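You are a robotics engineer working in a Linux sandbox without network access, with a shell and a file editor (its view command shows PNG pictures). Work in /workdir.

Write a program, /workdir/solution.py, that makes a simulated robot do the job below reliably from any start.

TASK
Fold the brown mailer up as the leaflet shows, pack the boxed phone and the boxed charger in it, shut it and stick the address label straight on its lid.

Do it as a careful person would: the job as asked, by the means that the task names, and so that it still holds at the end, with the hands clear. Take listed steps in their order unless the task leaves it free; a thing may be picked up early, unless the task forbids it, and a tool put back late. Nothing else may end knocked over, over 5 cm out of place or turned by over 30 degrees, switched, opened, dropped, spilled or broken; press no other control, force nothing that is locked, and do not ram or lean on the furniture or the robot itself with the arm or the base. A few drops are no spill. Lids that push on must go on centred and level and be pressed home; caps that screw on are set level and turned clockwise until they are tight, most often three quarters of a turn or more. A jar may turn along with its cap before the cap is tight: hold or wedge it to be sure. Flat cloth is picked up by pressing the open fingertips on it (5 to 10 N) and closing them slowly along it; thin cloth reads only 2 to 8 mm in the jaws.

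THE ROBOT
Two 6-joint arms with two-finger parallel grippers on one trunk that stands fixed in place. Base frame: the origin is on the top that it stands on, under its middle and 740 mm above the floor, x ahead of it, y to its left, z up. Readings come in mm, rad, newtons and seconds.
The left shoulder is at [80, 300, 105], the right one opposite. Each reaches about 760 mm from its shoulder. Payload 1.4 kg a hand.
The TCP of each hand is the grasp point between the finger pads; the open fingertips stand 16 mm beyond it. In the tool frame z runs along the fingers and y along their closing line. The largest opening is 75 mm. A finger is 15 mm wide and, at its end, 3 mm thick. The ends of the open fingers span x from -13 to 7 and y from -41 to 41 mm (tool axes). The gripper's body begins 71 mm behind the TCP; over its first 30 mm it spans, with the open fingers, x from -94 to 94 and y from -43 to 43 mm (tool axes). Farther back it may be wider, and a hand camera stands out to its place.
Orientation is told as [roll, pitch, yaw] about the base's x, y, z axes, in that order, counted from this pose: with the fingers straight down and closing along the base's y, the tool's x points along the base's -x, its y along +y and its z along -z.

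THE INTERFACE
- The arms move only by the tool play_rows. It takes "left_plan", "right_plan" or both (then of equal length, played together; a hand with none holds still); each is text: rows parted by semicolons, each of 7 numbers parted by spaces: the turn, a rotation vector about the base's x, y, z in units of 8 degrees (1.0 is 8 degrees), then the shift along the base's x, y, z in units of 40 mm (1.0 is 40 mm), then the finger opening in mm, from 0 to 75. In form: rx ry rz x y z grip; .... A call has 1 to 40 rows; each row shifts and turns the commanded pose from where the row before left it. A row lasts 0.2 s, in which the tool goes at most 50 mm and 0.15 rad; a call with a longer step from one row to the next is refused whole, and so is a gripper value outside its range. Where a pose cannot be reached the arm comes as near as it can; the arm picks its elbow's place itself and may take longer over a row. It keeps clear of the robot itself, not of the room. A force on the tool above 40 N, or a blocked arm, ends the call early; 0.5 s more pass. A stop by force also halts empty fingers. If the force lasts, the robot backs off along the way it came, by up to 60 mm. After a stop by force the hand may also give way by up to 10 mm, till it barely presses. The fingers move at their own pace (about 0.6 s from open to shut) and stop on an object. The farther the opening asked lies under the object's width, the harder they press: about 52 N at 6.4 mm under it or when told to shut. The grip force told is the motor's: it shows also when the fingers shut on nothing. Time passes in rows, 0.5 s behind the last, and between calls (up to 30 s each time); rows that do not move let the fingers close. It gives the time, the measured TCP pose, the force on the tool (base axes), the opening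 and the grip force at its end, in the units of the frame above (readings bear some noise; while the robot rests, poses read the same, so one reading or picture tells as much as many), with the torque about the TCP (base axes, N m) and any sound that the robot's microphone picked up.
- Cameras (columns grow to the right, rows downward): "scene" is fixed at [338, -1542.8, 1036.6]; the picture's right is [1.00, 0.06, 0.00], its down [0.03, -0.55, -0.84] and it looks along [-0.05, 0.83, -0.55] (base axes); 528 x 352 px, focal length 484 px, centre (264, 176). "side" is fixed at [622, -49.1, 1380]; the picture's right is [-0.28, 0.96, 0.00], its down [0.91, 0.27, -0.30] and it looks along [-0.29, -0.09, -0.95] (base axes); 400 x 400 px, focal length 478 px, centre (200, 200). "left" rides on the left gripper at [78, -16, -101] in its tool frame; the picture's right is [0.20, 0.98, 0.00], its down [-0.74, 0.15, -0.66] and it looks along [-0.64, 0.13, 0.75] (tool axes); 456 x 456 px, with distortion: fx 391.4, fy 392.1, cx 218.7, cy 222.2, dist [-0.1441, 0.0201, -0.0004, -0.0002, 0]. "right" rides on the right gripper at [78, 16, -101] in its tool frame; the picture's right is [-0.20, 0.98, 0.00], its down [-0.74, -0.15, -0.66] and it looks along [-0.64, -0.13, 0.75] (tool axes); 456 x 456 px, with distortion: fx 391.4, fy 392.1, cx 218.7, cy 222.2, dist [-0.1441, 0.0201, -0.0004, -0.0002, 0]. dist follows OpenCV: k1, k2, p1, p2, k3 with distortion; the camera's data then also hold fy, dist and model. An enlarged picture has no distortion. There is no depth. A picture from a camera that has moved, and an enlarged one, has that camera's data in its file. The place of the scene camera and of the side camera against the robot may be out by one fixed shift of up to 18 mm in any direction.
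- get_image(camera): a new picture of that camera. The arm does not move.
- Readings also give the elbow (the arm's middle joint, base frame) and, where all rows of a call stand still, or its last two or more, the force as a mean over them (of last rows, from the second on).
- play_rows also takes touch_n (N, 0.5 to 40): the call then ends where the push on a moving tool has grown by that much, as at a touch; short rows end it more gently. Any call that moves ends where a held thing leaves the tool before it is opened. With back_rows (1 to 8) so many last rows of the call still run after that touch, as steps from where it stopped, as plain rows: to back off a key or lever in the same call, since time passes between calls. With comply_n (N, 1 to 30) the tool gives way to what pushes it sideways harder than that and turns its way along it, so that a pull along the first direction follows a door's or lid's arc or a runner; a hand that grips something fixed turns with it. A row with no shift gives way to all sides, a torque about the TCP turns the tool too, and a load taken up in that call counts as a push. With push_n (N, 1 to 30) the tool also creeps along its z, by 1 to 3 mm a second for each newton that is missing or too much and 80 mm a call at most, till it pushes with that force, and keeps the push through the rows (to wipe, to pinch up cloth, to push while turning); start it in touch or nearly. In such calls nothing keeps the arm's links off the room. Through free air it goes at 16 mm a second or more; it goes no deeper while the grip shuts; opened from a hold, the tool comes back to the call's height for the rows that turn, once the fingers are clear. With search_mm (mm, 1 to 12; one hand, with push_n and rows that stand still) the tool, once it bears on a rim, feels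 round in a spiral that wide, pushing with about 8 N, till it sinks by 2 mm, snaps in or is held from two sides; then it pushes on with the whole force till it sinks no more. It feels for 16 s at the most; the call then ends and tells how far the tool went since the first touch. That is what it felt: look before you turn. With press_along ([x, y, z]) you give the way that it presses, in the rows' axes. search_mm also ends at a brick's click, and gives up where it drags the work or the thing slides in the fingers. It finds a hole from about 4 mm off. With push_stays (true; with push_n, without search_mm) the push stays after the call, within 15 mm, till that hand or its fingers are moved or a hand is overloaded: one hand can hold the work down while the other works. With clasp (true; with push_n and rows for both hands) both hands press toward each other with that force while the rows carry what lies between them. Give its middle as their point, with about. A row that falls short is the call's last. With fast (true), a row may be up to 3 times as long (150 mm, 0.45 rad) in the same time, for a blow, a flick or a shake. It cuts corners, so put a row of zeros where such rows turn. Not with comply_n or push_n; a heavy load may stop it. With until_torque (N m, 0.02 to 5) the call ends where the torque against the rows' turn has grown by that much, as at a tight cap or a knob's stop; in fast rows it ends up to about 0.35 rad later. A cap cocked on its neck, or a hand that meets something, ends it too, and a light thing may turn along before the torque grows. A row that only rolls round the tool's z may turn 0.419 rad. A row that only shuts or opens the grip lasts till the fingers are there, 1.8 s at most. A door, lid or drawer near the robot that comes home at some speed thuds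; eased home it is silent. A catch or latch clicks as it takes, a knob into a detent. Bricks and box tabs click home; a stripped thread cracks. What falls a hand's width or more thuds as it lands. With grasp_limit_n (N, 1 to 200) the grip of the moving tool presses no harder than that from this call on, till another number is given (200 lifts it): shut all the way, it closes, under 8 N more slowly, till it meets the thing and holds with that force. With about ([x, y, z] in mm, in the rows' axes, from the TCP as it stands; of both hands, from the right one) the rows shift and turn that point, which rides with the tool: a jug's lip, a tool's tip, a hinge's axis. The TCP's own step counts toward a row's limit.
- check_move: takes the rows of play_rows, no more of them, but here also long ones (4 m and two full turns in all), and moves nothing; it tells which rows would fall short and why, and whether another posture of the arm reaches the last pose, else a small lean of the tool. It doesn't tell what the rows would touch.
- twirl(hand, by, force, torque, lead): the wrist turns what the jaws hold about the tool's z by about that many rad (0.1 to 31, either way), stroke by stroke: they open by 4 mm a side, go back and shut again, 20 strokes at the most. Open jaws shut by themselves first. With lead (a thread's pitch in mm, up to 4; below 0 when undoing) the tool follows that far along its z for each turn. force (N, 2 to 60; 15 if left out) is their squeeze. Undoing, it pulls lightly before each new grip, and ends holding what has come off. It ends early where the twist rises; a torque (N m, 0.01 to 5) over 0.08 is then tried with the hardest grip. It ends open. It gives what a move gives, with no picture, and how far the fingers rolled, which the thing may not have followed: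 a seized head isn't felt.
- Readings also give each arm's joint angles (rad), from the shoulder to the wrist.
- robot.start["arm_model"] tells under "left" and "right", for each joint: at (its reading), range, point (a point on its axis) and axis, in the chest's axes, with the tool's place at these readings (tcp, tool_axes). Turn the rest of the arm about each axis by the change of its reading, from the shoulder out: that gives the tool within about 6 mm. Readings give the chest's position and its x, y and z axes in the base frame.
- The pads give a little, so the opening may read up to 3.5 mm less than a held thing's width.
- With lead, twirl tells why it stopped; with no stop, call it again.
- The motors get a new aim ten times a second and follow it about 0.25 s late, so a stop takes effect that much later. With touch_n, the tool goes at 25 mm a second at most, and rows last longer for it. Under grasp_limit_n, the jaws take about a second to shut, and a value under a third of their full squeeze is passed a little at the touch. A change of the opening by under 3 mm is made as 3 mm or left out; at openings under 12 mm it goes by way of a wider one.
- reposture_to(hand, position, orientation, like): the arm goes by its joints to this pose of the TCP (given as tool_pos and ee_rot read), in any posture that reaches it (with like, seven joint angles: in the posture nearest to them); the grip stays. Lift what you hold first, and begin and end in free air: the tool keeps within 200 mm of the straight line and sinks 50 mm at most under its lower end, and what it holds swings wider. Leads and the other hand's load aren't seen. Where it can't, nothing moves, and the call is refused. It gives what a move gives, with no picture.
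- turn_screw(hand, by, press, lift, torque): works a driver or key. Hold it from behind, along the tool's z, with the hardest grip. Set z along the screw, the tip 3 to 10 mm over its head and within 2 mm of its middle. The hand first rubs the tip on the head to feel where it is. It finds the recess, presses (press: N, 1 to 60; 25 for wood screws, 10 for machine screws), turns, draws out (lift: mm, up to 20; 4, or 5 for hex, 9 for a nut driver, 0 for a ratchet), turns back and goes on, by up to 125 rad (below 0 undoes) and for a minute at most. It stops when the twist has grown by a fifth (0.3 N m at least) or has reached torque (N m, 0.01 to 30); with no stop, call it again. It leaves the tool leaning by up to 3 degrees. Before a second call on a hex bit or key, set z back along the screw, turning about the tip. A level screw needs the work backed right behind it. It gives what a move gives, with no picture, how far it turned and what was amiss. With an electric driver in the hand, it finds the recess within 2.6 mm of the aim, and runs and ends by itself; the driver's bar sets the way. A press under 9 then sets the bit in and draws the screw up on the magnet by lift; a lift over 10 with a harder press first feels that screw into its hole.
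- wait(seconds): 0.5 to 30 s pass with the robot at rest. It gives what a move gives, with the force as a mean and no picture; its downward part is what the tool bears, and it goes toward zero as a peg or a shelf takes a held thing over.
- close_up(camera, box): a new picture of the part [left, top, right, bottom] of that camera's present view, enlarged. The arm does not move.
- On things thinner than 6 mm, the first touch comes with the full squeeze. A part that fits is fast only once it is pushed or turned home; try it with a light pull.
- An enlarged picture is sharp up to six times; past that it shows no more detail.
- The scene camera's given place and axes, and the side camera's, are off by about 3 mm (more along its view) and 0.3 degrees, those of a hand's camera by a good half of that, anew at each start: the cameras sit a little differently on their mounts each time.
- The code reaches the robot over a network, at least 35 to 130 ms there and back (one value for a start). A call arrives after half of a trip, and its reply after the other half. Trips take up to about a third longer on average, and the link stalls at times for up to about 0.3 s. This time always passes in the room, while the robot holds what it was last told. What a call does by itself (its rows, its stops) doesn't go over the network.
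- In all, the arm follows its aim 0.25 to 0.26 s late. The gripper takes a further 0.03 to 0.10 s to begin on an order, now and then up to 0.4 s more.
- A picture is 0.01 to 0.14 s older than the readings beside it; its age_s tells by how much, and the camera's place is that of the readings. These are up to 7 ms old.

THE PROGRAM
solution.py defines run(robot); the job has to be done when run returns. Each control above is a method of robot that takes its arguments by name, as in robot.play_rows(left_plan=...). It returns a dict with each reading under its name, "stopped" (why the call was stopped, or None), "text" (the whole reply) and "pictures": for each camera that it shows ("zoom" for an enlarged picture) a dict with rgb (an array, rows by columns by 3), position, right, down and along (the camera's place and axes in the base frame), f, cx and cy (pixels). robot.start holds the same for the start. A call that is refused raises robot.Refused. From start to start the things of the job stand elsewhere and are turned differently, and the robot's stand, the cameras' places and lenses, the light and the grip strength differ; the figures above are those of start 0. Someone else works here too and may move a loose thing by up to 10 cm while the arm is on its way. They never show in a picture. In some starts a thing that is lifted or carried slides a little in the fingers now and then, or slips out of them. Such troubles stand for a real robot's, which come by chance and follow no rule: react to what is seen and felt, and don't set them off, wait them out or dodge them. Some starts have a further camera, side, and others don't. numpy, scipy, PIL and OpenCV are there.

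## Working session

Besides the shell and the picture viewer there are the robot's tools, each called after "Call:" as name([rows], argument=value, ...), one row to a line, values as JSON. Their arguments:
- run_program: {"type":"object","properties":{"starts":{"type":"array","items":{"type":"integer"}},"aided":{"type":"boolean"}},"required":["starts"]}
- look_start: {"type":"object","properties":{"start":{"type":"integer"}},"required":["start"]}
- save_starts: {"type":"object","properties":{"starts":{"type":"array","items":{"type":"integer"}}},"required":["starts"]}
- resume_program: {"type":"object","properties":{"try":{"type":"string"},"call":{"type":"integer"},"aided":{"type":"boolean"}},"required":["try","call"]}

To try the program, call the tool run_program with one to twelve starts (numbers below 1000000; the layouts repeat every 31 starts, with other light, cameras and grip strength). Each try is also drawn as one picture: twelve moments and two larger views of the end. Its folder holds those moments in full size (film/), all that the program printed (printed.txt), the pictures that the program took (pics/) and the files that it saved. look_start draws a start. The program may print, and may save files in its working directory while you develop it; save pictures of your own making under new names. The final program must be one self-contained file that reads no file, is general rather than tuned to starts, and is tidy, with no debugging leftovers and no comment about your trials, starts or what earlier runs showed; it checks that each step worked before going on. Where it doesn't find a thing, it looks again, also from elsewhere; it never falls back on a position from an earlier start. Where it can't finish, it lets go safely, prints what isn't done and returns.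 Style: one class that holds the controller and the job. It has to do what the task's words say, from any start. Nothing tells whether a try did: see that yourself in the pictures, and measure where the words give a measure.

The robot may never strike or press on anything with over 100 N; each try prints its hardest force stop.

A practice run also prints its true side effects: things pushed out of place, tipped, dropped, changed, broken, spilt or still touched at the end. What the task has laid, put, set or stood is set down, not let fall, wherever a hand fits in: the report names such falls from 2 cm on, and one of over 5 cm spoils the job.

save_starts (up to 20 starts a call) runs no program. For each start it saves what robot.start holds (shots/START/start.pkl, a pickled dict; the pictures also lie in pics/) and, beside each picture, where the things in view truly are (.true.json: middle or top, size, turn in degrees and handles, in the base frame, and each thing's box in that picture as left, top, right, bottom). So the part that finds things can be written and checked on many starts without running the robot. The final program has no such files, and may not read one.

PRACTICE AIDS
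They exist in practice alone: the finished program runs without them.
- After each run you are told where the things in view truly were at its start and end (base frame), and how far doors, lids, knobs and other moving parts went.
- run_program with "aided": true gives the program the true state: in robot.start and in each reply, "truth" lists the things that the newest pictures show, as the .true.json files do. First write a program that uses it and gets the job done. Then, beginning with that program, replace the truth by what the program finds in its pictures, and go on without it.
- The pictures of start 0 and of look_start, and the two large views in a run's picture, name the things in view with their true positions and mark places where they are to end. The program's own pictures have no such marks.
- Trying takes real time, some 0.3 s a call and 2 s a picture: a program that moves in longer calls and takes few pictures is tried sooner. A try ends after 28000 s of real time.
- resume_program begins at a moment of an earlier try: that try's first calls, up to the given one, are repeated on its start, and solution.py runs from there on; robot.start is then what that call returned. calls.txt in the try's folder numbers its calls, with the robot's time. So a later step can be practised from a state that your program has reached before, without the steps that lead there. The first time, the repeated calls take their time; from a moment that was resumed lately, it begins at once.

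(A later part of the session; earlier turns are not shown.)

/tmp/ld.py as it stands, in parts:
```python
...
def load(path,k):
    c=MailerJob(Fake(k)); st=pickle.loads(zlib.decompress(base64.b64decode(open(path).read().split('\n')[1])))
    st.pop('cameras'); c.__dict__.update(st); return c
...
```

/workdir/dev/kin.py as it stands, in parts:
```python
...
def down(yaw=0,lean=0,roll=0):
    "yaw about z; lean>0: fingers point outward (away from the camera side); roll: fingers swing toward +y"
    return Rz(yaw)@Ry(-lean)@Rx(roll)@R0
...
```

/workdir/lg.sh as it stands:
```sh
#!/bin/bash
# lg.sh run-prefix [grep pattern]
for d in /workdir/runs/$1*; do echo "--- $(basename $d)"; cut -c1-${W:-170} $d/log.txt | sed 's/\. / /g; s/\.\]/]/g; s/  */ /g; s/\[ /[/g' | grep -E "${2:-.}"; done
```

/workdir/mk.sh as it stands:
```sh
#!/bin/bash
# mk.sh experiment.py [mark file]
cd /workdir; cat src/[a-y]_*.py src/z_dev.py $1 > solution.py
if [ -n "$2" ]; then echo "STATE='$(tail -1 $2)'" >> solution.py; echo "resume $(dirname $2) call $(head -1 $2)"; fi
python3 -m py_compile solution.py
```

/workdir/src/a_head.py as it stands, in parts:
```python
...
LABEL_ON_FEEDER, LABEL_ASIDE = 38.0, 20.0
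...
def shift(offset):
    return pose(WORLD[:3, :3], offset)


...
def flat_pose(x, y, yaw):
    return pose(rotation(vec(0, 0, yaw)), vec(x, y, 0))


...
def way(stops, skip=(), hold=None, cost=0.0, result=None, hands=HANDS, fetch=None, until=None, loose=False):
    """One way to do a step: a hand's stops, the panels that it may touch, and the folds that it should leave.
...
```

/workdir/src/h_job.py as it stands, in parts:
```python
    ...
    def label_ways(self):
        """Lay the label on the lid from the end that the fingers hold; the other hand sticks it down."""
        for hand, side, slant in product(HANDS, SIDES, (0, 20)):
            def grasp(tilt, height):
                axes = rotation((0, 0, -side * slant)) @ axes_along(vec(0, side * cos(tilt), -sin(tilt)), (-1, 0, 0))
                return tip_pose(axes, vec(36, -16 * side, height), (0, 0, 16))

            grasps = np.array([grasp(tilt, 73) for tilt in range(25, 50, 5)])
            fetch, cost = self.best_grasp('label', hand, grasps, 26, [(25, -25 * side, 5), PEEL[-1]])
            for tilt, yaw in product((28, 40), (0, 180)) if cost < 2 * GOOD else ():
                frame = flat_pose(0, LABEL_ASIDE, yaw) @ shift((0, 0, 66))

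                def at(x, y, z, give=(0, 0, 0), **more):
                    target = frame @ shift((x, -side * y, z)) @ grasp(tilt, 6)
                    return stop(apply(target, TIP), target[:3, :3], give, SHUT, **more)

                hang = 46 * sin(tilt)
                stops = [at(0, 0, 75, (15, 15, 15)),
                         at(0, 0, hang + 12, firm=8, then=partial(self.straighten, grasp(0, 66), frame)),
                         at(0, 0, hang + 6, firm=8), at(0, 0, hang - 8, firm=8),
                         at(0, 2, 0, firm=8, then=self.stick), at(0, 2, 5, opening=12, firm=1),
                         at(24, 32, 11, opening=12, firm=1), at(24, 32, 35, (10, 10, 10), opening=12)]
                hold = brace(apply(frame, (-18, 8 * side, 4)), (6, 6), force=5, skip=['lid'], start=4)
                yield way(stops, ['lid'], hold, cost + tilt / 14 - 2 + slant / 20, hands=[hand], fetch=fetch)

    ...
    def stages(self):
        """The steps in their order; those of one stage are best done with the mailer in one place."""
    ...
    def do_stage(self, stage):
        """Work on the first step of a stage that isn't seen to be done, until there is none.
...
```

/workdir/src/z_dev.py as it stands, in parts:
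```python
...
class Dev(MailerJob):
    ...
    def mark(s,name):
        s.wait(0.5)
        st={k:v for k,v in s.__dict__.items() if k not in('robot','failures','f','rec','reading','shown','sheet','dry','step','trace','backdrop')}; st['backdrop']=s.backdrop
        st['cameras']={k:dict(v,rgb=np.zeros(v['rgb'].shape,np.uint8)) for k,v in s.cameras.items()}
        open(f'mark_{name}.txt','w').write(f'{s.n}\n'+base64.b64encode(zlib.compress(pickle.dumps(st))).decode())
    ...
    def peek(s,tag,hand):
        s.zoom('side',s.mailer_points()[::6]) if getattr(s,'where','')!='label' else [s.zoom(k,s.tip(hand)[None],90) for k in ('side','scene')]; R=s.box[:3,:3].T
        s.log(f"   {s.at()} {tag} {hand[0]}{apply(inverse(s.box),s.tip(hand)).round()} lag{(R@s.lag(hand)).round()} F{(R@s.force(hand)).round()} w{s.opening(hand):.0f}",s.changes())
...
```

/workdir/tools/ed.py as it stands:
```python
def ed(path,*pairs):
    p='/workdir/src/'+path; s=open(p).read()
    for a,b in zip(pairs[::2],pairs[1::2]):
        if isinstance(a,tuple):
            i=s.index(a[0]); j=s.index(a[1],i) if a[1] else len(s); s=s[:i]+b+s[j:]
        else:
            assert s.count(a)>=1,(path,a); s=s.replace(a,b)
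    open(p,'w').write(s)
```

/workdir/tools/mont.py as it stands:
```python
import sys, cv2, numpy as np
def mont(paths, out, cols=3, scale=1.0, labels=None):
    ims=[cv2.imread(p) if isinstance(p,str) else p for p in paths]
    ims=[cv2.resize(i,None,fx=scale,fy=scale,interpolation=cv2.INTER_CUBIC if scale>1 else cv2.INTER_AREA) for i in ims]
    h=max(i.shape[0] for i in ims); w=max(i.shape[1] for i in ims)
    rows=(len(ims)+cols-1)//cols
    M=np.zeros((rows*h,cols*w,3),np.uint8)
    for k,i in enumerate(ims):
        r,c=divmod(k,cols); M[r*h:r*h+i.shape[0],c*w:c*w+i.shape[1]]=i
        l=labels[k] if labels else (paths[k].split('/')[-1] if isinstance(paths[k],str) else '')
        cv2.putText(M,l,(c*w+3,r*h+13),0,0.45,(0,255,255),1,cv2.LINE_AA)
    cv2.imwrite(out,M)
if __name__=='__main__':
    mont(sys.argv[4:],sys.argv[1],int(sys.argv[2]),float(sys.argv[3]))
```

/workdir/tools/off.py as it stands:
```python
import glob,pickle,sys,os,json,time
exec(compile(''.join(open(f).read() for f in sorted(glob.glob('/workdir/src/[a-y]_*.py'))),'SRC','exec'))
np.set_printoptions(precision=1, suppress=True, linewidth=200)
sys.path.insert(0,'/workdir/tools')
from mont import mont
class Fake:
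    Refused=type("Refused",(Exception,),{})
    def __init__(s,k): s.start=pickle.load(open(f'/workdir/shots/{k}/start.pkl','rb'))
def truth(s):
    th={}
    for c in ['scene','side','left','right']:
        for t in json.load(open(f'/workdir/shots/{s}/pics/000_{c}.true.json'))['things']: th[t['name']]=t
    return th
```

```bash
cd /workdir; cat > /tmp/e1.py <<'E'
exec(open('/workdir/tools/ed.py').read())
ed('h_job.py','''frame = flat_pose(0, LABEL_ASIDE, yaw) @ shift((0, 0, 66))''','''frame = flat_pose(0, LABEL_ASIDE, yaw + side * (1.5 + slant / 14)) @ shift((0, 0, 66))''',
'''        """Lay the label on the lid from the end that the fingers hold; the other hand sticks it down."""
''','''        """Lay the label on the lid from the edge that the fingers hold; the other hand sticks it down.

        A label that is held by a corner turns a little as it flattens, so it starts turned the other way.
        """
''')
E
python3 /tmp/e1.py; cat > dev/y5.py <<'E'
PEEK=1; TRIES=2; LAST=17
def exp(c):
    old=c.stick
    def stick(task): c.peek('pre',task.hand); old(task)
    c.stick=stick
    c.k=16; c.step=None; c.do_stage([*c.stages()][-1][3:4])
E
sed -i "s/'dry','step'/'dry','stick','step'/" src/z_dev.py; ./mk.sh dev/y5.py runs/109_start231/mark_17.txt
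```

```text
resume runs/109_start231 call 519
```

Call:
resume_program(try="runs/109_start231", call=519, aided=true)

```text
start 231: the program ran to its end; ended at 1274 s after 46 calls; force stops 0; side effects: none; picture: runs/113_start231/film.png
truly, at the start (base frame, mm): brown mailer middle [238.0, -233.0, 2.0], turned 96.0 degrees; boxed phone middle [268.0, -674.0, 9.0], turned 109.0 degrees; brown mailer inside top [234.0, -234.0, 3.0], turned 96.0 degrees; boxed charger middle [148.0, -605.0, 10.0], turned -168.0 degrees; address label middle [211.0, 172.0, 75.0], turned 86.0 degrees; brown mailer left front ear middle [349.0, -357.0, 2.0], turned to -0.0 degrees (shut 90.0, open 0.0); brown mailer front wall middle [336.0, -223.0, 2.0], turned to 0.0 degrees (shut 90.0, open 0.0); brown mailer left outer wall middle [253.0, -373.0, 2.0], turned to 0.0 degrees (shut 90.0, open 0.0); brown mailer left wall top middle [257.0, -407.0, 2.0], turned to 0.0 degrees (shut 90.0, open 0.0); brown mailer left inner wall middle [260.0, -441.0, 2.0], turned to 0.0 degrees (shut 90.0, open 0.0); brown mailer right front ear middle [320.0, -89.0, 2.0], turned to -0.0 degrees (shut 90.0, open 0.0); label feeder middle [173.0, 174.0, 38.0], turned 86.0 degrees; brown mailer left back ear middle [156.0, -378.0, 2.0], turned to 0.0 degrees (shut 90.0, open 0.0); brown mailer back wall middle [141.0, -244.0, 2.0], turned to -0.0 degrees (shut 90.0, open 0.0); brown mailer right outer wall middle [224.0, -94.0, 2.0], turned to 0.0 degrees (shut 90.0, open 0.0); brown mailer right wall top middle [220.0, -59.0, 2.0], turned to 0.0 degrees (shut 90.0, open 0.0)
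truly, at the end (base frame, mm): address label middle [340.0, 41.0, 64.0], turned 51.0 degrees; brown mailer right wall top middle [392.0, 108.0, 65.0], turned to 82.4 degrees (shut 90.0, open 0.0); brown mailer right outer wall middle [394.0, 110.0, 33.0], turned to 89.6 degrees (shut 90.0, open 0.0); brown mailer right inner wall middle [389.0, 105.0, 34.0], turned to 96.9 degrees (shut 90.0, open 0.0); brown mailer right lid wing middle [385.0, 99.0, 39.0], turned to 97.3 degrees (shut 90.0, open 0.0); brown mailer back wall middle [275.0, 63.0, 33.0], turned to 90.6 degrees (shut 90.0, open 0.0); label feeder middle [173.0, 175.0, 38.0], turned 86.0 degrees; brown mailer lid middle [328.0, 24.0, 62.0], turned to 91.4 degrees (shut 90.0, open 0.0); brown mailer tuck flap middle [379.0, -15.0, 32.0], turned to 88.1 degrees (shut 90.0, open 0.0); brown mailer front wall middle [382.0, -16.0, 33.0], turned to 89.8 degrees (shut 90.0, open 0.0); brown mailer left lid wing middle [272.0, -52.0, 39.0], turned to 97.2 degrees (shut 90.0, open 0.0); brown mailer left wall top middle [265.0, -61.0, 65.0], turned to 81.9 degrees (shut 90.0, open 0.0); brown mailer left inner wall middle [268.0, -58.0, 34.0], turned to 97.4 degrees (shut 90.0, open 0.0); brown mailer left outer wall middle [263.0, -63.0, 33.0], turned to 89.6 degrees (shut 90.0, open 0.0)
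truly, parts that move: brown mailer left front ear turns from 90 (shut) to 0 (open) degrees: -0 at the start, -0 to 89.6 on the way, 89.6 at the end; brown mailer front wall turns from 90 (shut) to 0 (open) degrees: 0 at the start, 0 to 89.8 on the way, 89.8 at the end; brown mailer left outer wall turns from 90 (shut) to 0 (open) degrees: 0 at the start, 0 to 89.6 on the way, 89.6 at the end; brown mailer left wall top turns from 90 (shut) to 0 (open) degrees: 0 at the start, 0 to 81.9 on the way, 81.9 at the end; brown mailer left inner wall turns from 90 (shut) to 0 (open) degrees: 0 at the start, 0 to 97.4 on the way, 97.4 at the end; brown mailer right front ear turns from 90 (shut) to 0 (open) degrees: -0 at the start, -0 to -0 on the way, -0 at the end; brown mailer left back ear turns from 90 (shut) to 0 (open) degrees: 0 at the start, 0 to 0 on the way, 0 at the end; brown mailer back wall turns from 90 (shut) to 0 (open) degrees: -0 at the start, -0 to 90.6 on the way, 90.6 at the end
```

```bash
cd /workdir; W=200 ./lg.sh 113; cat src/f_place.py | sed -n '1,/def set_hold/p'
```

```text
--- 113_start231
== 17 stick the label on #520 1218s
 at #525 1228s True [-0.3 0.4 -0.1
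#529 1238s do r cost 4.2/4.2 hold [-18 27 70] z [0 0 -1]
 in hand #535 1244s ['side', 'scene'] 0.88 [0.7 -0.5 1 ]
 #537 1244s s1 r[40 5 106] lag[-0 0 -1] F[0 -2 0] w0 L[-2 19 101] 4 t31
 #540 1246s s2 r[39 5 100] lag[-0 0 -1] F[1 1 0] w0 L[-2 20 95] 3 t31
 #543 1247s s3 r[40 5 86] lag[-1 0 -1] F[1 -2 1] w0 L[-2 20 81] 3 t31
 #546 1249s pre r[38 2 72] lag[-0 0 -0] F[0 -1 2] w0 L[-2 21 72] 0 t14
 hold F [1.1 -0 5.2]
 #551 1257s s4 r[38 1 70] lag[0 1 1] F[0 -1 2] w0 L[-3 20 72] -2 t13
 #554 1258s s5 r[39 4 79] lag[-0 -1 -1] F[0 -0 -3] w12 L[-3 22 76] -2 t13
 #559 1263s s6 r[66 -26 85] lag[-3 -1 -2] F[0 3 -1] w12 L[-1 21 66] -2 t5
 T#565 1274s [328 24 -37] w-=97(+18)
 label [-0.5 19.9 -2.7] [-0.6 20.8 64 ] -2.0 2
end #565 1274s real 69 cpu 5

    # ---------------------------------------------------------------- choosing a way and a place

    def overhang(self, at, targets, margin):
        """The cost of a stop below the table's top that isn't well beyond its edge."""
        return short_of(apply(targets, at.point)[..., 0] - self.edge, margin + 11) ** 2 / 4 * (at.place[2] < 0)

    def place_cost(self, option, boxes):
        """The cost, at each pose, of a loose mailer lying near the table's edge or in the way of a fetching hand."""
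        costs = (short_of(self.edge - boxes[:, 0, 3], np.maximum(65, 95 * boxes[:, 0, 0]) * option.loose) / 6) ** 2
        if option.fetch and not self.held:
            panels = self.surroundings(boxes, option.stops[0].folds)[:, -len(PANELS):]
            costs += (short_of(gaps(option.fetch.balls, panels), 8) ** 2).sum(1) / 4
        return costs

    def screen(self, option, hand, boxes, margin):
        """Roughly what a way would cost a hand with the mailer at each of many poses."""
        worst, hold = self.place_cost(option, boxes), option.hold

        def judge(hand, at, choices, costs, skip):
            live = np.flatnonzero(worst < HOPELESS)
            targets = boxes[live, None] @ choices
            costs = costs + short_of(self.solve(hand, targets)[1], margin) ** 2
            best = targets[np.arange(len(live)), costs.argmin(1)]
            costs = costs.min(1) + self.overhang(at, best, margin)
            hopeful = costs < HOPELESS
            blocks = self.surroundings(boxes[live[hopeful]], at.folds, {*PANELS} - {'lid', 'flap'} | {*skip})
            balls = self.balls_at(hand, best[hopeful], at.opening)[:, 5::2]
            costs[hopeful] += (short_of(gaps(balls, blocks), margin - 6) ** 2).sum(-1) / 4
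            worst[live] = np.maximum(worst[live], costs)

        for at in option.stops[2::2] + option.stops[:2]:
            turns = np.unique(np.vstack([(0, 0, 0), np.diag(at.give), -np.diag(at.give)]), axis=0)
            judge(hand, at, tip_pose(at.axes @ rotation(turns), at.place, at.point), turns.any(1), option.skip)
        if hold:
            axes = hold.axes[::1 + 4 * (len(hold.axes) > 40)]
            judge(OTHER[hand], stop(hold.spot, None, folds=option.stops[hold.start].folds), tip_pose(axes, hold.spot),
                  (3 + hold.force) * (1 + axes[:, 2, 2]), hold.skip)
        return worst + option.cost

    def plan(self, hand, stops, skip, box, margin):
        """The poses of a hand's stops, each turned from its wished axes no more than it must be, and their costs."""
        poses, costs = [], []
        for at in stops:
            blocks, change = self.surroundings(box, at.folds, skip), np.zeros(3)
            turns = np.unique(grid(*[(-1, 0, 1)] * 3) * np.minimum(at.give, 20), axis=0)
            for size in (0, 1, 0.7, 0.35, 0.15):
                changes = change + size * turns[:None if size else 1]
                targets = box @ tip_pose(at.axes @ rotation(changes), at.place, at.point)
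                cost = (self.trouble(hand, targets, blocks, at.opening, None, margin)
                        + ((changes / np.maximum(at.give, 1e-6)) ** 2).sum(1))
                change = changes[cost.argmin()]
                if cost.min() < 0.05:
                    break
            poses.append(targets[cost.argmin()])
            costs.append(cost.min() + self.overhang(at, poses[-1], margin))
        return np.array(poses), np.array(costs)

    def plan_hold(self, task, margin):
        """The other hand's pose that holds the mailer best and is clear of the work, and its cost."""
        hold, hand = task.way.hold, OTHER[task.hand]
        offsets = np.unique(grid((-1, 0, 1), (-1, -0.5, 0, 0.5, 1), [0]) * hold.play, axis=0)
        poses = task.box @ tip_pose(hold.axes[:, None], hold.spot + offsets).reshape(-1, 4, 4)
        costs = np.add.outer((3 + hold.force) * (1 + hold.axes[:, 2, 2]), (norm(offsets) / 35) ** 2).ravel()
        costs += (short_of(self.solve(hand, poses)[1], margin + 3) ** 2
                  + short_of(self.solve(hand, backed(poses, 60))[1], 3) ** 2
                  + short_of(self.edge - apply(poses, TIP)[:, 0], 20 * bool(hold.force)) ** 2)
        worst, wished = np.zeros(len(poses)), self.balls_at(hand, poses[costs.argmin()])
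        work = [(self.balls_at(task.hand, target, at.opening), at) for target, at in zip(task.poses, task.way.stops)]
        for rank, (busy, at) in enumerate(sorted(work[hold.start:], key=lambda pair: apart(wished, pair[0]))):
            live = np.argsort(costs + worst)[:max(40, 600 >> rank)]
            poses, costs, worst = poses[live], costs[live], worst[live]
            blocks = self.surroundings(task.box, at.folds, hold.skip)
            flanks = short_of(gaps(self.balls_at(hand, poses)[:, 8:22], blocks), 14) ** 2
            worst = np.maximum(worst, self.trouble(hand, poses, blocks, 0, busy, margin) + flanks.sum(-1) / 40)
        best = np.argmin(costs + worst)
        return poses[best], costs[best] + worst[best]

    def best_task(self, ways, box, margin):
        """The cheapest of some ways with the mailer at a pose, planned for both hands."""
        options = [(option, hand) for option in ways for hand in option.hands]
        rough = [self.screen(*option, box[None], margin)[0] for option in options]
        best = Record(cost=3 * HOPELESS)
        for k in np.argsort(rough)[:4]:
            if rough[k] < best.cost - 1 or best.cost > GOOD and rough[k] < 3 * HOPELESS:
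                option, hand = options[k]
                poses, costs = self.plan(hand, option.stops, option.skip, box, margin)
                cost = option.cost + max(*costs, *self.place_cost(option, box[None]))
                task = Record(way=option, hand=hand, box=box, poses=poses, hold=None, cost=cost)
                if option.hold and task.cost < HOPELESS:
                    task.hold, cost = self.plan_hold(task, margin)
                    task.cost += cost
                best = min(best, task, key=lambda task: task.cost)
        return best

    def outlook(self, ways, boxes, margin):
        return np.min([self.screen(option, hand, boxes, margin) for option in ways for hand in option.hands]
                      + [np.full(len(boxes), np.inf)], 0)

    def leeway(self, boxes):
        """How far the mailer at each pose is from the things around it, and from tipping over the table's edge."""
        points = self.mailer_points(WORLD)[::3]
        stands = [block(shift(foot), (-50, -50, 8), (50, 50, 400)) for foot in (
            (0, 0, 0), *[self.arms[hand].foot for hand in HANDS])]
        low = vec(*np.moveaxis(apply(boxes, points), -1, 0), 0)
        return np.min([gaps(low, np.array(self.room_blocks()[5:])).min(-1),
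                       gaps(low[:, points[:, 2] > 12], np.array(stands)).min(-1, initial=99),
                       self.edge - 40 - apply(boxes, points.mean(0))[:, 0],
                       self.edge - 65 * ('phone' in self.finished) - boxes[:, 0, 3]], 0)

    def places(self, yaws):
        """Poses where the mailer may lie, turned by these angles; the first is the present one. Also their leeway."""
        x, y, yaw = grid(np.arange(-195, 200, 15), np.arange(-540, 541, 30), yaws).T
        boxes = flat_pose(x + self.box[0, 3], y + self.box[1, 3], yaw + yaw_of(self.box))
        order = np.argsort(norm(vec(x, y, yaw)))
        within = (boxes[order, 0, 3] > 205) & (abs(boxes[order, 1, 3]) < 420) & (boxes[order, 0, 3] < self.edge)
        boxes = boxes[order[within | (order == order[0])]]
        leeway = np.concatenate([self.leeway(part) for part in np.array_split(boxes, 20)])
        free = leeway > min(3, leeway[0] - 1)
        return boxes[free], leeway[free]

    def pinchable(self):
        return self.folds['front'] > 50 and self.folds['lid'] < 25

    def grips(self):
        """Ways to take the mailer along, each with its hands' poses in the mailer's frame.

        One hand pinches the front wall once that stands. Else one presses on the mailer, or two where it is to turn.
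        """
        if self.pinchable():
            side, along, lean = grid(SIDES, (-25, 25, 55), (0, 14, 28)).T
            poses = tip_pose(tool_axes(90 * side, lean), vec(66.4 + 35 * cos(self.folds['front']), side * along, 36.5))
            return [{hand: grip} for hand in self.free_hands() for grip in poses]
        all_axes, left = tool_axes(*grid(range(0, 360, 45), (0, 16, 32)).T), np.sign(self.box[1, 1])
        if self.fast:
            return [{hand: tip_pose(axes, vec(0, 0, 72))} for hand in self.free_hands() for axes in all_axes
                    if self.is_shut(self.folds)]
        teams = [*zip(HANDS), HANDS] if self.folds['back'] < 20 else zip(HANDS)
        return [{hand: tip_pose(axes, vec(x, 125 * left * OUTWARD[hand] * (len(hands) - 1), 8)) for hand in hands}
                for hands in teams for x in (-40, 40) for axes in all_axes]

    def carries(self):
        """Where the mailer can be brought, at what cost, and a function that brings it to one of these places."""
        boxes, leeway = self.places(range(-180, 180, 10) if self.pinchable() else range(-50, 51, 10))
        count, yaws = len(boxes), yaw_of(boxes)
        spots = vec(boxes[:, 0, 3] / 15, boxes[:, 1, 3] / 30, 5.73 * cos(yaws), 5.73 * sin(yaws))
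        first, second = cKDTree(spots).query_pairs(1.75, output_type='ndarray').T
        lengths = (norm(spots[first] - spots[second]) / (12 if self.pinchable() else 4)
                   + (short_of(leeway[first] + leeway[second], 36) / 25) ** 2)
        blocks = self.surroundings(boxes, skip=set(PANELS) - ({'lid', 'flap'} if self.folds['lid'] < 80 else {'floor'}))
        grips, edges = [None, *self.grips()], [np.zeros((0, 3))]
        for layer, hands in enumerate(grips[1:], 1):
            able = np.ones(count, bool)
            for hand, grip in hands.items():
                able &= (self.solve(hand, boxes @ grip)[1] > 6) & (self.solve(hand, boxes @ backed(grip, 45))[1] > 2)
                able[able] = gaps(self.balls_at(hand, boxes[able] @ grip)[:, 5::2], blocks[able]).min(-1) > 8
                able &= apply(boxes @ grip, TIP)[:, 0] < self.edge - 25 + 130 * self.pinchable()
            turning = self.pinchable() or len(hands) > 1
            both = able[first] & able[second] & (turning | (abs(yaws[first] - yaws[second]) < 1))
            here = np.flatnonzero(able)
            edges += [vec(count * layer + first[both], count * layer + second[both], lengths[both]),
                      vec(here, count * layer + here, 3.5 + len(hands) / 2 + 2 * grip[2, 2])]
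        starts, ends, lengths = np.concatenate(edges).T
        graph = csr_matrix((lengths, (starts.astype(int), ends.astype(int))), (count * len(grips),) * 2)
        costs, before = dijkstra(graph, False, 0, return_predecessors=True)

        def bring(node):
            path = [node]
            while path[0]:
                path.insert(0, before[path[0]])
            for layer, nodes in groupby(path, lambda node: node // count):
                if layer and not self.carry(grips[layer], boxes[np.array([*nodes]) % count]):
                    break

        return boxes, costs[:count] + (short_of(leeway, 20) / 10) ** 2, bring

    def find_place(self, ways, later, limit):
        """A function that brings the mailer to where a step and those after it go best; None if none beats `limit`."""
        boxes, costs, bring = self.carries()
        nodes, own = np.flatnonzero(costs[1:] < limit) + 1, np.full(len(boxes), np.inf)
        own[nodes] = self.outlook(ways, boxes[nodes], 9)
        nodes = np.flatnonzero(own < HOPELESS)
        costs[nodes] += self.prospect(later, boxes[nodes], 9)
        hopes, best = costs + own, None
        for _ in range(25):
            node = hopes.argmin()
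            if hopes[node] > limit - 1:
                break
            cost = self.best_task(ways, boxes[node], 8).cost
            if cost < HOPELESS and cost + costs[node] < limit:
                best, limit = partial(bring, node), cost + costs[node]
            unlike = norm(vec(*(boxes - boxes[node])[:, :2, 3].T / 40, wrap(yaw_of(boxes) - yaw_of(boxes[node])) / 14))
            hopes += np.clip(cost - own[node], 0, 20) * np.exp(-unlike ** 2)
            hopes[node] = np.inf
        return best

    def prospect(self, later, boxes, margin):
        """What it costs that later steps go badly, or not at all, with the mailer at each pose."""
        return sum(np.minimum(step.weight, self.outlook(step.ways(), boxes, margin) / 2) for step in later)

    # ---------------------------------------------------------------- doing a task

    def make_room(self, hand, poses, blocks=None):
        """Park the other hand clear of where this one is about to go."""
        balls = self.balls_at(hand, np.array([self.tool(hand), *poses]), 40).reshape(-1, 4)
        self.park(OTHER[hand], self.mailer_points()[::12], blocks, balls)

    def set_hold(self, task):
```

```bash
cd /workdir; python3 - <<'E'
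import json,glob
for k in (1,3,8,21):
    for f in glob.glob(f'shots/{k}/pics/*side*.true.json')[:1]:
        d=json.load(open(f)); d=d if isinstance(d,list) else d.get('things',d)
        print(k,[t['centre'] for t in d if t['name']=='brown mailer'])
import pickle
print([ (d.split('/')[1], 'side' in pickle.load(open(d,'rb'))['pictures']) for d in glob.glob('shots/*/start.pkl') if 'side' not in pickle.load(open(d,'rb'))['pictures']])
E
cat dev/y4.py; ./mk.sh dev/y4.py; timeout 250 python3 tools/dry.py 0 2>&1 | tail -5
```

```text
1 [[293.0, -226.0, 2.0]]
3 [[270.0, -182.0, 2.0]]
8 [[239.0, -241.0, 2.0]]
21 [[249.0, 18.0, 2.0]]
[]
PEEK=0; TRIES=6; NOSIDE=((305,-149),(282,-210))
#344 861s do r cost 1.5/0.0 hold [ 10. -70.   7.] z [-0.2  0.1 -1. ]
  SETBACK #360 905s RuntimeError('the fingers slipped off the side wall') attempt:1918>roll:1624>follow:2112>follow:1484>crease_rim:1637>require:327
EXC KeyboardInterrupt() exp:2120>work:1971>do_stage:1943>attempt:2117>attempt:1918>roll:1624>follow:2104
end #364 920s real 43 cpu 49
```

```bash
cd /workdir; grep -n "width\|grasp_limit" tools/dry.py tools/off.py | cut -c1-260
```

```text
tools/dry.py:22:                s.P[h]=G['pose'](G['rotation'](v[:3]*8)@s.P[h][:3,:3],s.P[h][:3,3]+v[3:6]*40); s.r[h+'_gripper_width']=v[6]+5*(v[6] in(40,50))
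tools/off.py:3:np.set_printoptions(precision=1, suppress=True, linewidth=200)
```

```bash
cd /workdir; sed -i "22s/v\[6\]+5\*(v\[6\] in(40,50))/v[6]+5*(v[6] in(40,50))+9*(k.get('grasp_limit_n')==10)/" tools/dry.py; sed -n 12,24p tools/dry.py | cut -c1-200; echo "PEEK=0; TRIES=7; NOSIDE=((293,-226),(270,-182),(239,-241),(249,18))" > dev/y4.py; ./mk.sh dev/y4.py; timeout 250 python3 tools/dry.py 0 2>&1 | tail -5; cp -r src old/src_ctx12a
```

```text
            for t in json.load(open(f'/workdir/shots/{k}/pics/000_{c}.true.json'))['things']: th[t['name']]=t
        s.j=G['MailerJob'](s); s.P={h:s.j.read_pose(h) for h in G['HANDS']}; s.r=dict(s.start,text=''); s.start['truth']=list(th.values())
    def upd(s):
        for h,P in s.P.items():
            q=s.j.solve(h,P)[0]; s.r[h+'_joint angles']=np.insert(q,2,0); s.r[h+'_tool_pos']=P[:3,3].copy(); s.r[h+'_ee_rot']=Rot.from_matrix(P[:3,:3]@G['TOOL_DOWN']).as_euler('xyz')
    def play_rows(s,left_plan=None,right_plan=None,**kw):
        s.r=dict(s.r)
        for h,p in(('left',left_plan),('right',right_plan)):
            for row in (p.split(';') if p else []):
                v=np.array(row.split(),float); assert np.linalg.norm(v[:3])*8<8.6 and np.linalg.norm(v[3:6])<1.25 and 0<=v[6]<=75,row
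                s.P[h]=G['pose'](G['rotation'](v[:3]*8)@s.P[h][:3,:3],s.P[h][:3,3]+v[3:6]*40); s.r[h+'_gripper_width']=v[6]+5*(v[6] in(40,50))+9*(k.get('grasp_limit_n')==10)
        s.r['time']+=0.5+0.2*len((left_plan or right_plan).split(';')); s.upd(); return s.r
    def check_move(s,**k): return dict(text='ok')
NOTE Giving up: 'int' object has no attribute 'get'.
NOTE Not done: folding the mailer, packing the phone, packing the charger, shutting the mailer, sticking the label on straight.
end #0 0s real 1 cpu 1
```

```bash
cd /workdir; sed -i "22s/k.get(/kw.get(/" tools/dry.py; timeout 400 python3 tools/dry.py 0 2>&1 | tail -5
```

```text
  in hand #446 1116s ['side', 'left'] 0.11 [ 15.3 -11.4   3.7]
  in hand #448 1118s ['side', 'left', 'left'] 0.11 [ 15.3 -11.4   3.7]
#460 1139s do r cost 0.0/0.0
end #464 1160s real 72 cpu 79
```

Call:
run_program(starts=[310,311,312,313,314,316,317,318,320,322,331,337], aided=true)

```text
start 310: the program ran to its end; ended at 1312 s after 586 calls; force stops 1, the hardest at 40 N; side effects: none; picture: runs/114_start310/film.png
truly, at the start (base frame, mm): brown mailer middle [233.0, -131.0, 2.0], turned 70.0 degrees; boxed phone middle [309.0, -468.0, 9.0], turned 90.0 degrees; brown mailer inside top [229.0, -130.0, 3.0], turned 70.0 degrees; boxed charger middle [186.0, -474.0, 10.0], turned -100.0 degrees; address label middle [240.0, 216.0, 75.0], turned 83.0 degrees; brown mailer left front ear middle [278.0, -291.0, 2.0], turned to -0.0 degrees (shut 90.0, open 0.0); brown mailer front wall middle [325.0, -164.0, 2.0], turned to 0.0 degrees (shut 90.0, open 0.0); label feeder middle [202.0, 221.0, 38.0], turned 83.0 degrees; brown mailer left outer wall middle [185.0, -263.0, 2.0], turned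 to 0.0 degrees (shut 90.0, open 0.0); brown mailer left wall top middle [174.0, -296.0, 2.0], turned to 0.0 degrees (shut 90.0, open 0.0); brown mailer left inner wall middle [162.0, -328.0, 2.0], turned to 0.0 degrees (shut 90.0, open 0.0); brown mailer right inner wall middle [303.0, 66.0, 2.0], turned to 0.0 degrees (shut 90.0, open 0.0); brown mailer right front ear middle [369.0, -37.0, 2.0], turned to -0.0 degrees (shut 90.0, open 0.0); brown mailer right wall top middle [291.0, 34.0, 2.0], turned to 0.0 degrees (shut 90.0, open 0.0); brown mailer left back ear middle [96.0, -225.0, 2.0], turned to 0.0 degrees (shut 90.0, open 0.0); brown mailer right outer wall middle [280.0, 1.0, 2.0], turned to 0.0 degrees (shut 90.0, open 0.0)
truly, at the end (base frame, mm): brown mailer middle [326.0, -48.0, 2.0], turned 51.0 degrees; boxed phone middle [325.0, -56.0, 12.0], turned -128.0 degrees; brown mailer inside top [322.0, -45.0, 3.0], turned 51.0 degrees; boxed charger middle [326.0, -55.0, 31.0], turned 51.0 degrees; address label middle [335.0, -33.0, 64.0], turned 52.0 degrees; brown mailer left front ear middle [289.0, -153.0, 32.0], turned to 89.6 degrees (shut 90.0, open 0.0); brown mailer left wall top middle [260.0, -130.0, 65.0], turned to 84.6 degrees (shut 90.0, open 0.0); brown mailer left lid wing middle [267.0, -122.0, 39.0], turned to 96.8 degrees (shut 90.0, open 0.0); brown mailer front wall middle [378.0, -90.0, 33.0], turned to 89.5 degrees (shut 90.0, open 0.0); brown mailer left outer wall middle [258.0, -133.0, 33.0], turned to 89.6 degrees (shut 90.0, open 0.0); brown mailer left inner wall middle [262.0, -127.0, 34.0], turned to 94.7 degrees (shut 90.0, open 0.0); brown mailer tuck flap middle [375.0, -88.0, 32.0], turned to 88.4 degrees (shut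 90.0, open 0.0); label feeder middle [202.0, 221.0, 38.0], turned 83.0 degrees; brown mailer lid middle [325.0, -48.0, 62.0], turned to 91.2 degrees (shut 90.0, open 0.0); brown mailer right back ear middle [363.0, 57.0, 31.0], turned to 89.6 degrees (shut 90.0, open 0.0); brown mailer right wall top middle [391.0, 34.0, 65.0], turned to 82.8 degrees (shut 90.0, open 0.0)
truly, parts that move: brown mailer left front ear turns from 90 (shut) to 0 (open) degrees: -0 at the start, -77.5 to 157.7 on the way, 89.6 at the end; brown mailer front wall turns from 90 (shut) to 0 (open) degrees: 0 at the start, 0 to 161 on the way, 89.5 at the end; brown mailer left outer wall turns from 90 (shut) to 0 (open) degrees: 0 at the start, 0 to 90.5 on the way, 89.6 at the end; brown mailer left wall top turns from 90 (shut) to 0 (open) degrees: 0 at the start, -0.1 to 100.2 on the way, 84.6 at the end; brown mailer left inner wall turns from 90 (shut) to 0 (open) degrees: 0 at the start, -0.1 to 110.8 on the way, 94.7 at the end; brown mailer right inner wall turns from 90 (shut) to 0 (open) degrees: 0 at the start, -0.1 to 111.2 on the way, 96.5 at the end; brown mailer right front ear turns from 90 (shut) to 0 (open) degrees: -0 at the start, -77.1 to 160.8 on the way, 89.6 at the end; brown mailer right wall top turns from 90 (shut) to 0 (open) degrees: 0 at the start, -0.1 to 99.6 on the way, 82.8 at the end

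start 311: the program ran to its end; ended at 1597 s after 664 calls; force stops 2, the hardest at 40 N; side effects: none; picture: runs/114_start311/film.png
truly, at the start (base frame, mm): brown mailer middle [293.0, -226.0, 2.0], turned 91.0 degrees; boxed phone middle [299.0, -630.0, 9.0], turned 112.0 degrees; brown mailer inside top [289.0, -226.0, 3.0], turned 91.0 degrees; boxed charger middle [157.0, -593.0, 10.0], turned 177.0 degrees; address label middle [287.0, 117.0, 75.0], turned 102.0 degrees; brown mailer left front ear middle [392.0, -358.0, 2.0], turned to -0.0 degrees (shut 90.0, open 0.0); brown mailer front wall middle [390.0, -224.0, 2.0], turned to 0.0 degrees (shut 90.0, open 0.0); brown mailer left outer wall middle [296.0, -366.0, 2.0], turned to -0.0 degrees (shut 90.0, open 0.0); brown mailer left wall top middle [297.0, -401.0, 2.0], turned to 0.0 degrees (shut 90.0, open 0.0); brown mailer left inner wall middle [297.0, -435.0, 2.0], turned to 0.0 degrees (shut 90.0, open 0.0); brown mailer right front ear middle [386.0, -89.0, 2.0], turned to 0.0 degrees (shut 90.0, open 0.0); brown mailer left back ear middle [199.0, -363.0, 2.0], turned to 0.0 degrees (shut 90.0, open 0.0); brown mailer back wall middle [194.0, -228.0, 2.0], turned to 0.0 degrees (shut 90.0, open 0.0); label feeder middle [250.0, 109.0, 38.0], turned 102.0 degrees; brown mailer right outer wall middle [289.0, -86.0, 2.0], turned to 0.0 degrees (shut 90.0, open 0.0); brown mailer right wall top middle [288.0, -51.0, 2.0], turned to 0.0 degrees (shut 90.0, open 0.0)
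truly, at the end (base frame, mm): brown mailer middle [311.0, -103.0, 2.0], turned 61.0 degrees; boxed phone middle [313.0, -108.0, 12.0], turned -118.0 degrees; brown mailer inside top [308.0, -101.0, 3.0], turned 61.0 degrees; boxed charger middle [313.0, -110.0, 31.0], turned 62.0 degrees; address label middle [322.0, -87.0, 64.0], turned 63.0 degrees; brown mailer left front ear middle [294.0, -213.0, 32.0], turned to 89.6 degrees (shut 90.0, open 0.0); brown mailer left wall top middle [261.0, -196.0, 65.0], turned to 82.1 degrees (shut 90.0, open 0.0); brown mailer left outer wall middle [260.0, -199.0, 33.0], turned to 89.6 degrees (shut 90.0, open 0.0); brown mailer left inner wall middle [263.0, -192.0, 34.0], turned to 97.2 degrees (shut 90.0, open 0.0); brown mailer left lid wing middle [267.0, -186.0, 39.0], turned to 98.4 degrees (shut 90.0, open 0.0); brown mailer left back ear middle [230.0, -178.0, 31.0], turned to 89.6 degrees (shut 90.0, open 0.0); brown mailer front wall middle [370.0, -135.0, 33.0], turned to 89.4 degrees (shut 90.0, open 0.0); brown mailer tuck flap middle [368.0, -134.0, 32.0], turned to 88.6 degrees (shut 90.0, open 0.0); label feeder middle [250.0, 109.0, 38.0], turned 102.0 degrees; brown mailer lid middle [311.0, -103.0, 62.0], turned to 91.0 degrees (shut 90.0, open 0.0); brown mailer right wall top middle [362.0, -11.0, 65.0], turned to 82.4 degrees (shut 90.0, open 0.0)
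truly, parts that move: brown mailer left front ear turns from 90 (shut) to 0 (open) degrees: -0 at the start, -58.3 to 147.7 on the way, 89.6 at the end; brown mailer front wall turns from 90 (shut) to 0 (open) degrees: 0 at the start, 0 to 154.9 on the way, 89.4 at the end; brown mailer left outer wall turns from 90 (shut) to 0 (open) degrees: -0 at the start, -0 to 90.5 on the way, 89.6 at the end; brown mailer left wall top turns from 90 (shut) to 0 (open) degrees: 0 at the start, -0.1 to 99.9 on the way, 82.1 at the end; brown mailer left inner wall turns from 90 (shut) to 0 (open) degrees: 0 at the start, -0.2 to 110.7 on the way, 97.2 at the end; brown mailer right front ear turns from 90 (shut) to 0 (open) degrees: 0 at the start, -58.3 to 166.4 on the way, 89.6 at the end; brown mailer left back ear turns from 90 (shut) to 0 (open) degrees: 0 at the start, -72 to 146.1 on the way, 89.6 at the end; brown mailer back wall turns from 90 (shut) to 0 (open) degrees: 0 at the start, -0.5 to 159.1 on the way, 91 at the end

start 312: the program ran to its end; ended at 1226 s after 527 calls; force stops 0; side effects: none; picture: runs/114_start312/film.png
truly, at the start (base frame, mm): brown mailer middle [251.0, -228.0, 2.0], turned 119.0 degrees; boxed phone middle [312.0, -614.0, 9.0], turned -166.0 degrees; brown mailer inside top [247.0, -230.0, 3.0], turned 119.0 degrees; boxed charger middle [173.0, -538.0, 10.0], turned 15.0 degrees; address label middle [240.0, 167.0, 75.0], turned 74.0 degrees; brown mailer left front ear middle [401.0, -298.0, 2.0], turned to -0.0 degrees (shut 90.0, open 0.0); brown mailer left outer wall middle [319.0, -350.0, 2.0], turned to 0.0 degrees (shut 90.0, open 0.0); brown mailer left wall top middle [336.0, -380.0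, 2.0], turned to 0.0 degrees (shut 90.0, open 0.0); brown mailer left inner wall middle [353.0, -410.0, 2.0], turned to 0.0 degrees (shut 90.0, open 0.0); brown mailer front wall middle [336.0, -180.0, 2.0], turned to 0.0 degrees (shut 90.0, open 0.0); brown mailer left back ear middle [232.0, -393.0, 2.0], turned to 0.0 degrees (shut 90.0, open 0.0); label feeder middle [204.0, 177.0, 38.0], turned 74.0 degrees; brown mailer back wall middle [165.0, -276.0, 2.0], turned to -0.0 degrees (shut 90.0, open 0.0); brown mailer right front ear middle [269.0, -63.0, 2.0], turned to -0.0 degrees (shut 90.0, open 0.0); brown mailer right outer wall middle [182.0, -105.0, 2.0], turned to 0.0 degrees (shut 90.0, open 0.0); brown mailer left lid wing middle [138.0, -429.0, 2.0], turned to 0.0 degrees (shut 90.0, open 0.0)
truly, at the end (base frame, mm): brown mailer middle [351.0, -42.0, 2.0], turned 136.0 degrees; boxed phone middle [352.0, -36.0, 12.0], turned 136.0 degrees; brown mailer inside top [348.0, -45.0, 3.0], turned 136.0 degrees; boxed charger middle [350.0, -36.0, 31.0], turned -44.0 degrees; address label middle [335.0, -25.0, 64.0], turned 135.0 degrees; brown mailer left back ear middle [401.0, -141.0, 31.0], turned to 89.6 degrees (shut 90.0, open 0.0); label feeder middle [204.0, 177.0, 38.0], turned 74.0 degrees; brown mailer left wall top middle [426.0, -115.0, 65.0], turned to 81.2 degrees (shut 90.0, open 0.0); brown mailer right wall top middle [275.0, 32.0, 65.0], turned to 82.9 degrees (shut 90.0, open 0.0); brown mailer right front ear middle [301.0, 58.0, 32.0], turned to 89.6 degrees (shut 90.0, open 0.0); brown mailer left outer wall middle [428.0, -117.0, 33.0], turned to 89.6 degrees (shut 90.0, open 0.0); brown mailer left inner wall middle [423.0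, -112.0, 35.0], turned to 98.0 degrees (shut 90.0, open 0.0); brown mailer left lid wing middle [418.0, -107.0, 39.0], turned to 97.6 degrees (shut 90.0, open 0.0); brown mailer right lid wing middle [283.0, 24.0, 39.0], turned to 97.3 degrees (shut 90.0, open 0.0); brown mailer right outer wall middle [273.0, 34.0, 33.0], turned to 89.6 degrees (shut 90.0, open 0.0); brown mailer right inner wall middle [278.0, 29.0, 34.0], turned to 96.4 degrees (shut 90.0, open 0.0)
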